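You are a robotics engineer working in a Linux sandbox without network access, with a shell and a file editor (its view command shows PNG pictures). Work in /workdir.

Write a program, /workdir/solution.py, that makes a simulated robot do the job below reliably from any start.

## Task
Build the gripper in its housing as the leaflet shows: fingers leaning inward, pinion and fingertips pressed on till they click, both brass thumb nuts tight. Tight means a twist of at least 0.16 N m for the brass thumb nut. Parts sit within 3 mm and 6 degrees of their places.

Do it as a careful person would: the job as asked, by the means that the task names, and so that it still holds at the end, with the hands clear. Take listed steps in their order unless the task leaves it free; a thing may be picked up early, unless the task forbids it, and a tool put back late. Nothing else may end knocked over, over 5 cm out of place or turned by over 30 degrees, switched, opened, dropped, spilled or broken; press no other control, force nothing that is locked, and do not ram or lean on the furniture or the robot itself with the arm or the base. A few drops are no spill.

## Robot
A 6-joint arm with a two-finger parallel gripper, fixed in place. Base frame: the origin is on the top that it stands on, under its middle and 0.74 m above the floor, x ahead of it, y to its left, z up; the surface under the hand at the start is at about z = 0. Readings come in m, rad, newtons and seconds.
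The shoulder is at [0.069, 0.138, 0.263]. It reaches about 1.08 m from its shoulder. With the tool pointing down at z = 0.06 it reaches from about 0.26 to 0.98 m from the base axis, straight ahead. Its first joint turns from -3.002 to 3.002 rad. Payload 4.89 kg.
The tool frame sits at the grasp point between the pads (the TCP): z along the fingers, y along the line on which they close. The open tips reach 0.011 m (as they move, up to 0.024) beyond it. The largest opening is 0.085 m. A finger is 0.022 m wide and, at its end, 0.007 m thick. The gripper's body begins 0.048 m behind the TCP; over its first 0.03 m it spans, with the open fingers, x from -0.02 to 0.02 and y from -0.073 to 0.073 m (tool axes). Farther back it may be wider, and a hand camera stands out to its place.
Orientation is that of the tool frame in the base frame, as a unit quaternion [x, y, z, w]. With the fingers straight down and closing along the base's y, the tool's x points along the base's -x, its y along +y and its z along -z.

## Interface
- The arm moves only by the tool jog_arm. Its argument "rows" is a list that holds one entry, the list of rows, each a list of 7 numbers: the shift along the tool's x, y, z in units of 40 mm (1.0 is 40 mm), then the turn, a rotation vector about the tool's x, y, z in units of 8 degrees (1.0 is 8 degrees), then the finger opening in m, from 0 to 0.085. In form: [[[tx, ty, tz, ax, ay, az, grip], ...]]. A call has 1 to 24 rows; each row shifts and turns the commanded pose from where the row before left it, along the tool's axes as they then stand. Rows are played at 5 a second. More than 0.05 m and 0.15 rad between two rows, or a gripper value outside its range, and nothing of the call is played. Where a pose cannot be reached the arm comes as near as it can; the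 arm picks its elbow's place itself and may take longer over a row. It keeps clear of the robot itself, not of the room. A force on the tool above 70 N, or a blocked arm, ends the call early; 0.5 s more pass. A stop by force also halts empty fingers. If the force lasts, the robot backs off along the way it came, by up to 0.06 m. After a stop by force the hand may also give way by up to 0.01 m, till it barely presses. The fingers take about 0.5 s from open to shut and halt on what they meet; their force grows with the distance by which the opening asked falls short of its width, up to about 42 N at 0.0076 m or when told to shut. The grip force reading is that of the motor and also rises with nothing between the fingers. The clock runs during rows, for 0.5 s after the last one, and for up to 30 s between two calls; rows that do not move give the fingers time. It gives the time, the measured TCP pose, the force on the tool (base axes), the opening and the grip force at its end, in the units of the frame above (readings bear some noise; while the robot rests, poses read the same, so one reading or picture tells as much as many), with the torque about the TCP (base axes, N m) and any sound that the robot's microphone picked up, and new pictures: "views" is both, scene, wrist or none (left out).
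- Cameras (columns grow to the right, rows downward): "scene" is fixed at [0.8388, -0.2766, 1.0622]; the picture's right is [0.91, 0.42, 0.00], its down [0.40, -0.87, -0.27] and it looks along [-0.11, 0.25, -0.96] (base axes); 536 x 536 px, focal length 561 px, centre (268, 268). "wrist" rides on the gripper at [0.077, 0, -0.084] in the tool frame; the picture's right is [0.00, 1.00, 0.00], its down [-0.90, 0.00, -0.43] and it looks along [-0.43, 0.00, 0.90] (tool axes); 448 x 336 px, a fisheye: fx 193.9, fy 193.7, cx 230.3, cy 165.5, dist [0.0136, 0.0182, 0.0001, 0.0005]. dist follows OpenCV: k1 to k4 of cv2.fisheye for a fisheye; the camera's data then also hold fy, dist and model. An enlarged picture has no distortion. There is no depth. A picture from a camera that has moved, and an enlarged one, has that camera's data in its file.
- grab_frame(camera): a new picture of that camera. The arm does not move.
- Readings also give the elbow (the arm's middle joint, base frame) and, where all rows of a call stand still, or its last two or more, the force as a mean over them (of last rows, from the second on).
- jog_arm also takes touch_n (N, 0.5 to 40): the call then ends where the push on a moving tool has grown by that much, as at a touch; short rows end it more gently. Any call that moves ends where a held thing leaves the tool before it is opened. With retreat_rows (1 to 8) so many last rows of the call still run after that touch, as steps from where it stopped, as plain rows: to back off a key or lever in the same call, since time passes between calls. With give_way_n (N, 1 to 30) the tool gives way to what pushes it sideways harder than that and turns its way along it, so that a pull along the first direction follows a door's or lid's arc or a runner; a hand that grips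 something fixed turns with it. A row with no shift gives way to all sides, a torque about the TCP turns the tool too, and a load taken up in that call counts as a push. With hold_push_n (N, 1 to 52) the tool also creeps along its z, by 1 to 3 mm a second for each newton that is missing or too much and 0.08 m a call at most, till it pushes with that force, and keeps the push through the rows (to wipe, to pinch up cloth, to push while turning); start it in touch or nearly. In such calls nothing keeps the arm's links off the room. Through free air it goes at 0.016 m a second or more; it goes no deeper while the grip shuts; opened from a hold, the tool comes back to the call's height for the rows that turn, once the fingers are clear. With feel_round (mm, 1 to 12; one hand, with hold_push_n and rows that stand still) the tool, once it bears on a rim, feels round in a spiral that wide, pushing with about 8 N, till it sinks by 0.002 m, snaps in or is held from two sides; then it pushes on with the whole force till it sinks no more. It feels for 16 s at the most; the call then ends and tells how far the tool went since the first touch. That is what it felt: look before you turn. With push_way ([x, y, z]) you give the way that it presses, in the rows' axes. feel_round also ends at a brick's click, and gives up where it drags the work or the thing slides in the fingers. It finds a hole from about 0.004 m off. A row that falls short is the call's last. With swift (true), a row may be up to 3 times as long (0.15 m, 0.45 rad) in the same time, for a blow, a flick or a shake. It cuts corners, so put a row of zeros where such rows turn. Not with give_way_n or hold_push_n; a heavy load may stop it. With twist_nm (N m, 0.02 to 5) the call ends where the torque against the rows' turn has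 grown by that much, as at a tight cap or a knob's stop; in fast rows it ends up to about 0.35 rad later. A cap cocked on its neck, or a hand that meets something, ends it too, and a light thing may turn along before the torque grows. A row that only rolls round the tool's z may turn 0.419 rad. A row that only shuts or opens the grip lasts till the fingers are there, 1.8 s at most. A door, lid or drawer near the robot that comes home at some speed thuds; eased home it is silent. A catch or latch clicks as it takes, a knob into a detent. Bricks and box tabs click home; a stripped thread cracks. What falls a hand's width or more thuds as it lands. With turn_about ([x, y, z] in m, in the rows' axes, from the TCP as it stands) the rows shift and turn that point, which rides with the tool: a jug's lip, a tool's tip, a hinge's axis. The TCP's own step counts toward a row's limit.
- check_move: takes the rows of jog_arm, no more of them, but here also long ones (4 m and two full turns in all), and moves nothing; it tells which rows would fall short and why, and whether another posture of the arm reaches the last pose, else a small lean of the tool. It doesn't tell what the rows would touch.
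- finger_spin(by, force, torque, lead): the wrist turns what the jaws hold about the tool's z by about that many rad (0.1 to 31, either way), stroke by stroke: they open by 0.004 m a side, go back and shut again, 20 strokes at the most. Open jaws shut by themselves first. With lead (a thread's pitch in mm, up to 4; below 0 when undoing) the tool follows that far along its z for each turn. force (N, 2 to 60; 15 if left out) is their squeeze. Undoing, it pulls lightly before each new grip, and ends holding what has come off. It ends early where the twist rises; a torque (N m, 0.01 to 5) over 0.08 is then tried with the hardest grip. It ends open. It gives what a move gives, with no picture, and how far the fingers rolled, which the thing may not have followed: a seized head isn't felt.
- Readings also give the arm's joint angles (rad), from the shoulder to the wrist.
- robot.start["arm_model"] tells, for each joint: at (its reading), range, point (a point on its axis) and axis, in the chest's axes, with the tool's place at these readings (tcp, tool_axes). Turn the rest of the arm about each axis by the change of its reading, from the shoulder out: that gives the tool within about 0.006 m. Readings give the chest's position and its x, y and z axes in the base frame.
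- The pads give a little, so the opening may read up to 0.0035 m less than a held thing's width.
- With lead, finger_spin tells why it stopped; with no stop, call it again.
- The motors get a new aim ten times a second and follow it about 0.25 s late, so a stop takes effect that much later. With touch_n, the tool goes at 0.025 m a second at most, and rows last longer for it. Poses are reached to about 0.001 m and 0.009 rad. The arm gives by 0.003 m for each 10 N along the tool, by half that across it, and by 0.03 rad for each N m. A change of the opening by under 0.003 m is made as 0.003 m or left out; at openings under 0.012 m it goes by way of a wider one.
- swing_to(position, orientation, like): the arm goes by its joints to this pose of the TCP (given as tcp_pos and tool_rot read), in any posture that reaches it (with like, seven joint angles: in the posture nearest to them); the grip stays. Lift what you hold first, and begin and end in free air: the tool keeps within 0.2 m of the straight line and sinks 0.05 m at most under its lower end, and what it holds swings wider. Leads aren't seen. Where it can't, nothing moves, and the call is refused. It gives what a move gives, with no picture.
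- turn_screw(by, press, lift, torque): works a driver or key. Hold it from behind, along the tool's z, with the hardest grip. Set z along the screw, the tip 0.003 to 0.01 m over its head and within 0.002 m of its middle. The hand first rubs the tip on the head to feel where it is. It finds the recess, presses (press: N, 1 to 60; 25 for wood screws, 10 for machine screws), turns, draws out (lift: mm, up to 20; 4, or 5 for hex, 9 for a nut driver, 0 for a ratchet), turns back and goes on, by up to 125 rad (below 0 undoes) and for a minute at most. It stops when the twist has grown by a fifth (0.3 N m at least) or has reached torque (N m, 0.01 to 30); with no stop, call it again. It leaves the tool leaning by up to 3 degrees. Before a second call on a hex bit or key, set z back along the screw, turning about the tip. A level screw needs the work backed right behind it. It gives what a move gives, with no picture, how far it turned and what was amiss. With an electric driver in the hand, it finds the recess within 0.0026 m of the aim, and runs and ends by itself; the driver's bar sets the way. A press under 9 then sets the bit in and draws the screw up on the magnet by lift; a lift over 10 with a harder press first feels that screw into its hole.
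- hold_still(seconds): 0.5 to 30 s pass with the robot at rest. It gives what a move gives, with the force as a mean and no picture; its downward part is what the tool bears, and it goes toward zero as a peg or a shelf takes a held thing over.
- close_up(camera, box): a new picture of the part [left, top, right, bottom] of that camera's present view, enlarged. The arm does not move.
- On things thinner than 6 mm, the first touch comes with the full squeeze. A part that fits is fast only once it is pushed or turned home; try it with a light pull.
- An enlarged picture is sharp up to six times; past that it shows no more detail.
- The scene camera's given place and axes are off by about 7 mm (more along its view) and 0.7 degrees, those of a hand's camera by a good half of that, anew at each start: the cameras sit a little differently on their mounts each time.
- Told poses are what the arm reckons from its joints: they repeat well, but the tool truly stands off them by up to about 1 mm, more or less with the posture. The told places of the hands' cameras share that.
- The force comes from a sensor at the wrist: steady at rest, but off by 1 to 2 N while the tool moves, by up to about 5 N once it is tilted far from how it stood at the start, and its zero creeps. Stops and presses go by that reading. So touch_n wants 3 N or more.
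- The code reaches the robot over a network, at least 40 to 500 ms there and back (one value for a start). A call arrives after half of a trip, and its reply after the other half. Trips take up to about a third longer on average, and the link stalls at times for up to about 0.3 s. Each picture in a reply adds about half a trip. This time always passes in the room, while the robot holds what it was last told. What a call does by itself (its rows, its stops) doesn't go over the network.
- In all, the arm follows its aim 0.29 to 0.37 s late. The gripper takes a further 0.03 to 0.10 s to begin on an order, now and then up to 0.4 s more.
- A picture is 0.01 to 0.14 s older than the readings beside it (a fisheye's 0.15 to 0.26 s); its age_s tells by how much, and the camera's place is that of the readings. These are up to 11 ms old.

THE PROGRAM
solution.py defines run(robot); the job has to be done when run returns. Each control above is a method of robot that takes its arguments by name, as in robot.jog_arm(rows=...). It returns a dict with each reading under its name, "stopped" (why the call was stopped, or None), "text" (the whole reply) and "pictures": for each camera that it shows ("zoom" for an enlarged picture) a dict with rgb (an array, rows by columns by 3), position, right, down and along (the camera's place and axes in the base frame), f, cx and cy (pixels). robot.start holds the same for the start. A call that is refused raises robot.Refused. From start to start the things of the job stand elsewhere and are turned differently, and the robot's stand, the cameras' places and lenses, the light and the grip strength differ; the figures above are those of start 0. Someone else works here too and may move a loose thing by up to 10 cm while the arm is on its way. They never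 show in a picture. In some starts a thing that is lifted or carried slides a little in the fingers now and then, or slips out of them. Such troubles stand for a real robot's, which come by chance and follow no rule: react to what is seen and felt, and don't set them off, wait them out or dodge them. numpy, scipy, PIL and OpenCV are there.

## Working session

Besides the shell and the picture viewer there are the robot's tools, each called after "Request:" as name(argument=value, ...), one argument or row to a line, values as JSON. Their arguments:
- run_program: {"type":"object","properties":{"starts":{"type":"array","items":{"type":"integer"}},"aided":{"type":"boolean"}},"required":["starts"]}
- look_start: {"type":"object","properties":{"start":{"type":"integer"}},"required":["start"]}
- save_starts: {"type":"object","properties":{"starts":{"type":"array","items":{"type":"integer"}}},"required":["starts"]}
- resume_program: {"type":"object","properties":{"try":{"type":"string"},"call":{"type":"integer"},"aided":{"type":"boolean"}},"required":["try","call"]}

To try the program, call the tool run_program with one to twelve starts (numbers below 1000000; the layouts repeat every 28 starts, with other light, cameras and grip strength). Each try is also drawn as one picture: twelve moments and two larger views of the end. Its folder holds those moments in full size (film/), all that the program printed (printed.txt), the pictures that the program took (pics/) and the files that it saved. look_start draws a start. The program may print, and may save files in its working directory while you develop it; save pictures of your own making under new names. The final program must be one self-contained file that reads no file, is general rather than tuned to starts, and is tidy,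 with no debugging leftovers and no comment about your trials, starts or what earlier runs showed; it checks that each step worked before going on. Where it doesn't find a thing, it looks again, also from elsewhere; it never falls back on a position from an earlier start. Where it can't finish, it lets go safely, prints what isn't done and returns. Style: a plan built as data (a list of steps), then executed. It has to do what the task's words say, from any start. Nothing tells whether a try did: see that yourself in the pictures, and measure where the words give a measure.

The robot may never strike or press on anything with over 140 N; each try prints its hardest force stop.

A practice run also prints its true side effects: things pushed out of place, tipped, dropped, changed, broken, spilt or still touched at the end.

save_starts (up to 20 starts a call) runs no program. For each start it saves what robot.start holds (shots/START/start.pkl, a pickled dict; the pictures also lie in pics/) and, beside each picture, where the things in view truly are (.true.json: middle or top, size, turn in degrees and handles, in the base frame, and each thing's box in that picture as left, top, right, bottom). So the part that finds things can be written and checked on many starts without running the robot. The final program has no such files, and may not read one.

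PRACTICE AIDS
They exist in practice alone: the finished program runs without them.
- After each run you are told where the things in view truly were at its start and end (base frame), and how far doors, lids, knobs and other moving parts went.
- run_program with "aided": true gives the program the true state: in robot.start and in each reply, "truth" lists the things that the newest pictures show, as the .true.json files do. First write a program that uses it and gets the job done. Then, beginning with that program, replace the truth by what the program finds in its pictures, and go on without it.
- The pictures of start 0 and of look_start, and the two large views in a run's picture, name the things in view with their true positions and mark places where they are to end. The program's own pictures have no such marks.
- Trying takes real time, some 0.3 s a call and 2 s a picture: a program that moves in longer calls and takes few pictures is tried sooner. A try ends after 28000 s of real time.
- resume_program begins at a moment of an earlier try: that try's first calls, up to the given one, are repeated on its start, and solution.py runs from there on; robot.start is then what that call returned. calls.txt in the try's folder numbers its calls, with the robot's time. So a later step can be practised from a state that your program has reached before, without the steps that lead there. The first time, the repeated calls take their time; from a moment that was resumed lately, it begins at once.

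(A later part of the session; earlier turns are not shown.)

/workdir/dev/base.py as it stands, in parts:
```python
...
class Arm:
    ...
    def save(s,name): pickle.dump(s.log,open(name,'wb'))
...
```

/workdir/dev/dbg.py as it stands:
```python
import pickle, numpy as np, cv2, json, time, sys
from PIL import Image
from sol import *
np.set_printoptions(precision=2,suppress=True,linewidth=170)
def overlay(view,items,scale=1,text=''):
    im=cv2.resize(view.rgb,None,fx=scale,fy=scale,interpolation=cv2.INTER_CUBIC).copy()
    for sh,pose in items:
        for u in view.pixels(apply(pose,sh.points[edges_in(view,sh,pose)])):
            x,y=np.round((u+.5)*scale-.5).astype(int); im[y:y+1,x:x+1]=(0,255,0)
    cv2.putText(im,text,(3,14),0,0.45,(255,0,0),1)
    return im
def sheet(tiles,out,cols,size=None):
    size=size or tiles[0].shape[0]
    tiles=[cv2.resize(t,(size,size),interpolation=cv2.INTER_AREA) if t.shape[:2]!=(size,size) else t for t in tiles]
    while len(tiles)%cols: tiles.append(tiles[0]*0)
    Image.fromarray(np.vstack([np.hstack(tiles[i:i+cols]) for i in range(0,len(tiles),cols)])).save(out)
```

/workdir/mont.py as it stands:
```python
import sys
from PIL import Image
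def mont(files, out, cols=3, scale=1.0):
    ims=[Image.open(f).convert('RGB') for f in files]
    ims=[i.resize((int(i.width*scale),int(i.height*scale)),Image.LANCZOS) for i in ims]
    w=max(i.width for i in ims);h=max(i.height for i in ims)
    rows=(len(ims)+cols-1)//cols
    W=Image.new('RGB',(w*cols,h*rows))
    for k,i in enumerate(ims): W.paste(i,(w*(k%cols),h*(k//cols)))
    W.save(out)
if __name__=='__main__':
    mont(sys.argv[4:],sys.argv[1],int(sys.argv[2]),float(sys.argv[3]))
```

View /tmp/m.png

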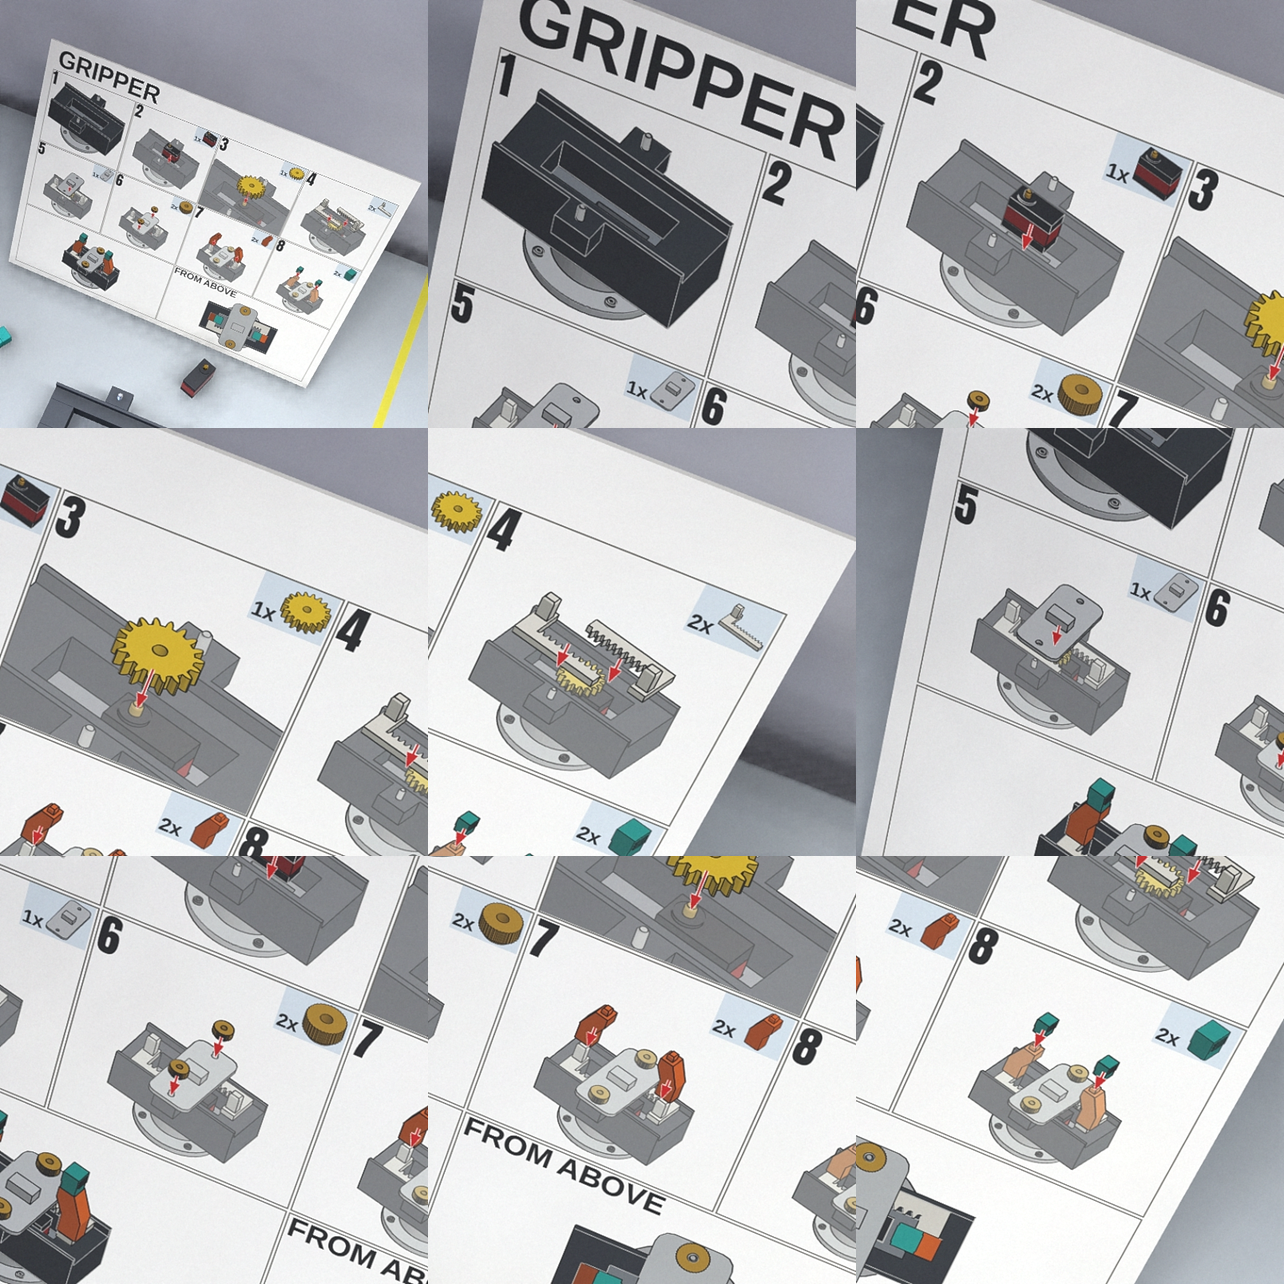

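```bash
cd /workdir && python3 -c "
from PIL import Image
a=Image.open('runs/003_start0/pics/009_zoom.png').convert('RGB'); print(a.size)
t=[a.crop((170,170,400,400)).resize((640,640),Image.LANCZOS), a.crop((380,180,500,300)).resize((640,640),Image.LANCZOS)]
for n in ('010','011'):
    t.append(Image.open(f'runs/003_start0/pics/{n}_zoom.png').convert('RGB').resize((640,640),Image.LANCZOS))
o=Image.new('RGB',(1280,1280))
for i,x in enumerate(t): o.paste(x,(640*(i%2),640*(i//2)))
o.save('/tmp/m.png')"
```

```text
(536, 536)
```

View /tmp/m.png

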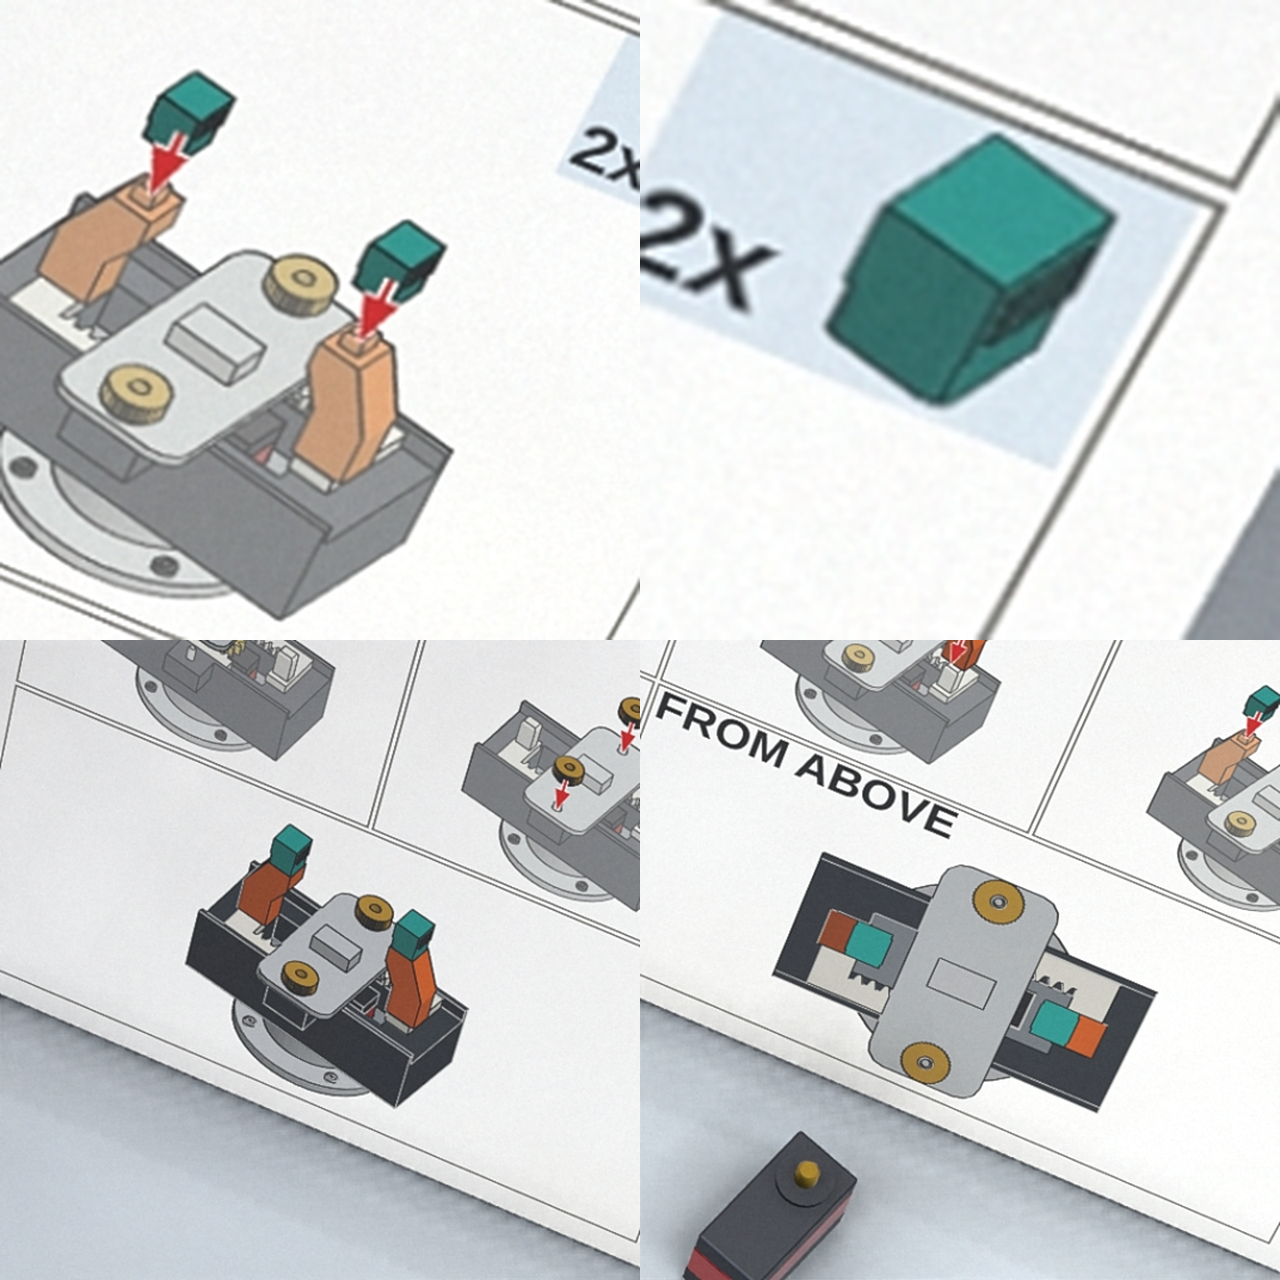

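```bash
cd /workdir && python3 mont.py /tmp/m.png 3 0.85 shots/{2,11,16,23,18,8}/pics/000_scene.png && python3 -c "
import pickle,json,numpy as np
np.set_printoptions(precision=3,suppress=True,linewidth=170)
for s in range(28):
    d=pickle.load(open(f'shots/{s}/start.pkl','rb'))
    t=json.load(open(f'shots/{s}/pics/000_scene.true.json'))['things']
    print(s,np.array(d['joint angles']),np.array(d['chest position']),np.array(d['arm_model']['point'][0]),np.array(d['tcp_pos']),len(t))
"
```

```text
0 [-0.065 -0.29   0.     2.007  1.717  1.571 -0.065] [0.    0.    0.263] [0.06 0.   0.  ] [0.434 0.11  0.371] 11
1 [-1.333 -0.188  0.     1.955  1.766  1.571 -1.333] [-0.     0.     0.263] [0.06 0.   0.  ] [ 0.285 -0.362  0.362] 11
2 [-0.552 -0.154  0.     1.93   1.777  1.571 -0.552] [-0.     0.     0.263] [0.06 0.   0.  ] [ 0.487 -0.105  0.361] 16
3 [ 0.243 -0.422  0.     2.18   1.758  1.571  0.244] [-0.     0.     0.263] [0.06 0.   0.  ] [0.33  0.205 0.337] 11
4 [-1.745 -0.037  0.     1.934  1.895  1.571 -1.744] [-0.     0.     0.263] [0.06 0.   0.  ] [ 0.113 -0.472  0.32 ] 11
5 [-0.161 -0.108  0.     1.897  1.787  1.571 -0.161] [-0.     0.     0.263] [0.06 0.   0.  ] [0.513 0.062 0.359] 11
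6 [-1.915  0.073  0.     1.721  1.794  1.571 -1.915] [-0.     0.     0.263] [0.06 0.   0.  ] [ 0.014 -0.528  0.358] 11
7 [-0.51   0.091  0.     1.634  1.726  1.571 -0.51 ] [-0.     0.     0.263] [0.06 0.   0.  ] [ 0.585 -0.14   0.384] 12
8 [-0.806  0.232  0.     1.644  1.878  1.569 -0.806] [0.    0.    0.263] [0.06 0.   0.  ] [ 0.553 -0.319  0.317] 11
9 [-1.335 -0.091  0.     1.984  1.894  1.571 -1.335] [ 0.    -0.     0.263] [0.06 0.   0.  ] [ 0.291 -0.39   0.32 ] 11
10 [-1.466  0.323  0.     1.606  1.929  1.571 -1.466] [0.    0.    0.263] [0.06 0.   0.  ] [ 0.257 -0.585  0.287] 11
11 [-0.471 -0.25   0.     2.206  1.958  1.571 -0.471] [-0.     0.     0.263] [0.06 0.   0.  ] [ 0.44  -0.043  0.285] 12
12 [-0.719  0.202  0.     1.78   1.983  1.571 -0.719] [-0.     0.     0.263] [0.06 0.   0.  ] [ 0.558 -0.258  0.28 ] 11
13 [-1.325  0.007  0.     1.848  1.855  1.571 -1.325] [-0.    -0.     0.263] [0.06 0.   0.  ] [ 0.307 -0.432  0.336] 12
14 [-0.621 -0.209  0.     2.119  1.908  1.571 -0.621] [-0.    -0.     0.263] [0.06 0.   0.  ] [ 0.448 -0.113  0.307] 11
15 [-1.206 -0.03   0.     2.03   2.002  1.571 -1.206] [-0.     0.     0.263] [0.06 0.   0.  ] [ 0.344 -0.367  0.282] 11
16 [0.709 0.049 0.    1.787 1.836 1.571 0.707] [-0.    -0.     0.263] [0.06 0.   0.  ] [0.352 0.427 0.343] 16
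17 [0.688 0.017 0.    1.719 1.737 1.571 0.679] [ 0.    -0.     0.263] [0.06 0.   0.  ] [0.357 0.417 0.381] 11
18 [-0.775  0.168  0.     1.784  1.95   1.571 -0.775] [-0.    -0.     0.263] [0.06 0.   0.  ] [ 0.536 -0.279  0.295] 12
19 [-1.019  0.194  0.     1.613  1.806  1.571 -1.019] [0.    0.    0.263] [0.06 0.   0.  ] [ 0.469 -0.41   0.347] 11
20 [-0.07   0.157  0.     1.677  1.834  1.571 -0.068] [ 0.    -0.     0.263] [0.06 0.   0.  ] [0.613 0.096 0.338] 12
21 [0.958 0.093 0.    1.852 1.946 1.569 0.956] [-0.     0.     0.263] [0.06 0.   0.  ] [0.24  0.49  0.301] 16
22 [-0.506 -0.016  0.     1.986  1.97   1.571 -0.504] [ 0.    -0.     0.263] [0.06 0.   0.  ] [ 0.523 -0.103  0.294] 12
23 [ 0.23  -0.719  0.     2.26   0.981  1.972 -0.016] [0.    0.    0.263] [0.06 0.   0.  ] [0.127 0.056 0.353] 11
24 [-0.096 -0.265  0.     2.012  1.747  1.571 -0.096] [-0.     0.     0.263] [0.06 0.   0.  ] [0.446 0.098 0.362] 11
25 [-0.463  0.017  0.     1.923  1.943  1.571 -0.463] [-0.     0.     0.263] [0.06 0.   0.  ] [ 0.543 -0.091  0.304] 12
26 [0.661 0.072 0.    1.791 1.864 1.571 0.661] [0.    0.    0.263] [0.06 0.   0.  ] [0.377 0.417 0.332] 16
27 [0.775 0.234 0.    1.567 1.801 1.571 0.775] [0.    0.    0.263] [0.06 0.   0.  ] [0.381 0.502 0.345] 11
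```

View /tmp/m.png

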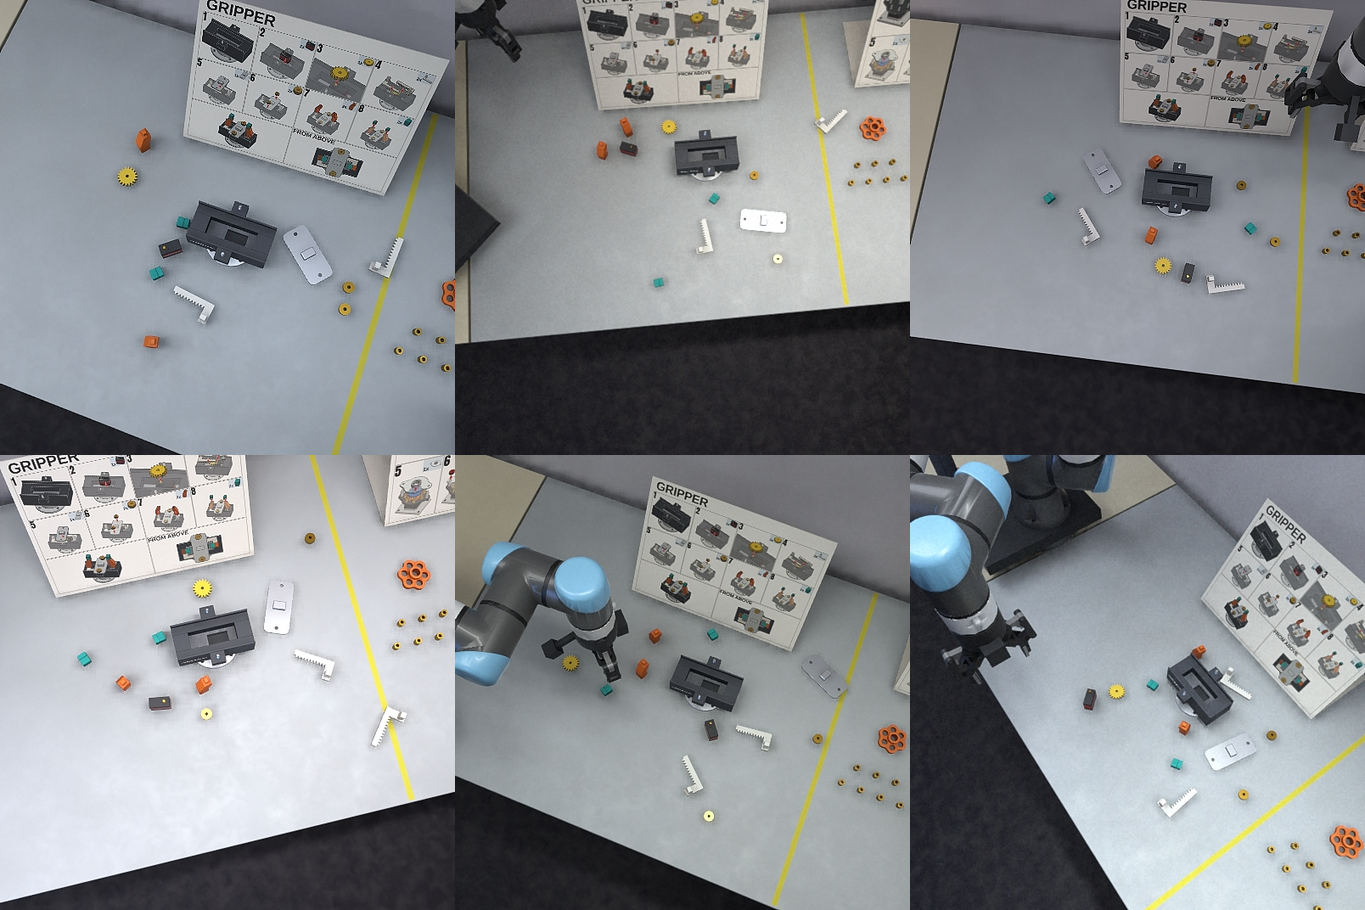

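```bash
cd /workdir && grep -l leaflet shots/*/pics/*.true.json | head -3; python3 - <<'E'
import json,glob
for f in sorted(glob.glob('/workdir/shots/*/pics/000_scene.true.json'))[:28]:
    for t in json.load(open(f))['things']:
        if 'leaf' in t['name'] or 'next' in t['name']: print(f.split('/')[3],t)
E
cat dev/t1.py; python3 - <<'E'
import cv2,numpy as np
im=cv2.imread('/workdir/runs/003_start0/pics/001_zoom.png')
s=536/428.8
src=np.float32([[51,38],[421,182],[304,387],[9,262]])*s
H=cv2.getPerspectiveTransform(src,np.float32([[20,20],[440,20],[440,317],[20,317]])*3)
cv2.imwrite('/tmp/m.png',cv2.warpPerspective(im,H,(1380,1011),flags=cv2.INTER_CUBIC))
E
```

```text
shots/11/pics/000_scene.true.json
shots/11/pics/000_wrist.true.json
shots/13/pics/000_scene.true.json
11 {'name': 'leaflet', 'centre': [0.74, -0.261, 0.133], 'size': [0.42, 0.193, 0.265], 'yaw': -46.0, 'tilt': 0, 'foot_top_z': [0.0, 0.265], 'box': [143, 0, 369, 130]}
13 {'name': 'leaflet', 'centre': [0.608, -0.343, 0.133], 'size': [0.42, 0.193, 0.265], 'yaw': -38.0, 'tilt': 0, 'foot_top_z': [0.0, 0.265], 'box': [97, 0, 399, 130]}
16 {'name': 'leaflet', 'centre': [0.555, 0.59, 0.133], 'size': [0.42, 0.193, 0.265], 'yaw': -88.0, 'tilt': 0, 'foot_top_z': [0.0, 0.265], 'box': [247, 0, 499, 160]}
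18 {'name': 'leaflet', 'centre': [0.889, -0.113, 0.133], 'size': [0.42, 0.193, 0.265], 'yaw': -46.0, 'tilt': 0, 'foot_top_z': [0.0, 0.265], 'box': [208, 24, 451, 232]}
2 {'name': 'leaflet', 'centre': [0.399, -0.3, 0.133], 'size': [0.42, 0.193, 0.265], 'yaw': -135.0, 'tilt': 0, 'foot_top_z': [0.0, 0.265]}
20 {'name': 'leaflet', 'centre': [0.895, -0.125, 0.133], 'size': [0.42, 0.193, 0.265], 'yaw': -46.0, 'tilt': 0, 'foot_top_z': [0.0, 0.265], 'box': [320, 85, 529, 330]}
22 {'name': 'leaflet', 'centre': [0.707, -0.389, 0.133], 'size': [0.42, 0.193, 0.265], 'yaw': -46.0, 'tilt': 0, 'foot_top_z': [0.0, 0.265], 'box': [160, 0, 419, 116]}
25 {'name': 'leaflet', 'centre': [0.736, -0.163, 0.133], 'size': [0.42, 0.193, 0.265], 'yaw': -50.0, 'tilt': 0, 'foot_top_z': [0.0, 0.265], 'box': [33, 4, 301, 256]}
26 {'name': 'leaflet', 'centre': [0.487, 0.691, 0.133], 'size': [0.42, 0.193, 0.265], 'yaw': -97.0, 'tilt': 0, 'foot_top_z': [0.0, 0.265], 'box': [0, 100, 207, 378]}
7 {'name': 'leaflet', 'centre': [0.875, -0.241, 0.133], 'size': [0.42, 0.193, 0.265], 'yaw': -45.0, 'tilt': 0, 'foot_top_z': [0.0, 0.265], 'box': [151, 0, 443, 113]}
from dbg import *
for k in (SERVO,PINION,RACK,COVER,NUT,FINGER,TIP): print(k.name,len(k.shape.points),len(k.shape.cloud),len(k.shape.planes),[r[2,:3].round(2).tolist() for r in k.rests])
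out={}
for i in range(28):
    s=pickle.load(open(f'../shots/{i}/start.pkl','rb')); p=s['pictures']['scene']
    v=View(p['rgb'],camera_pose(p),p['f'],(p['cx'],p['cy']))
    t=time.time(); q,H=find_housing(v); dt=time.time()-t
    q2=support(v,HOUSING,H@spin(np.pi))
    tr={}
    for c in('scene','wrist'):
        for x in json.load(open(f'../shots/{i}/pics/000_{c}.true.json'))['things']: tr[x['name'],tuple(x['centre'])]=x
    rel=[(k[0][:4],apply(inv(H),k[1])[:2].round(3).tolist(),round(x['yaw']-turn_of(H)[2]/DEG)) for k,x in tr.items() if k[0]=='leaflet']
    P=np.array([apply(inv(H),k[1])[:2] for k in tr if k[0] not in('leaflet','roller','lobed disc')])
    print(i,'%.2f %.2f %.1fs'%(q,q2,dt),H[:2,3].round(3).tolist(),round(turn_of(H)[2]/DEG),rel,P.min(0),P.max(0),'base',apply(inv(H),[0.06,0,0])[:2])
    out[i]=H
pickle.dump(out,open('H28.pkl','wb'))
```

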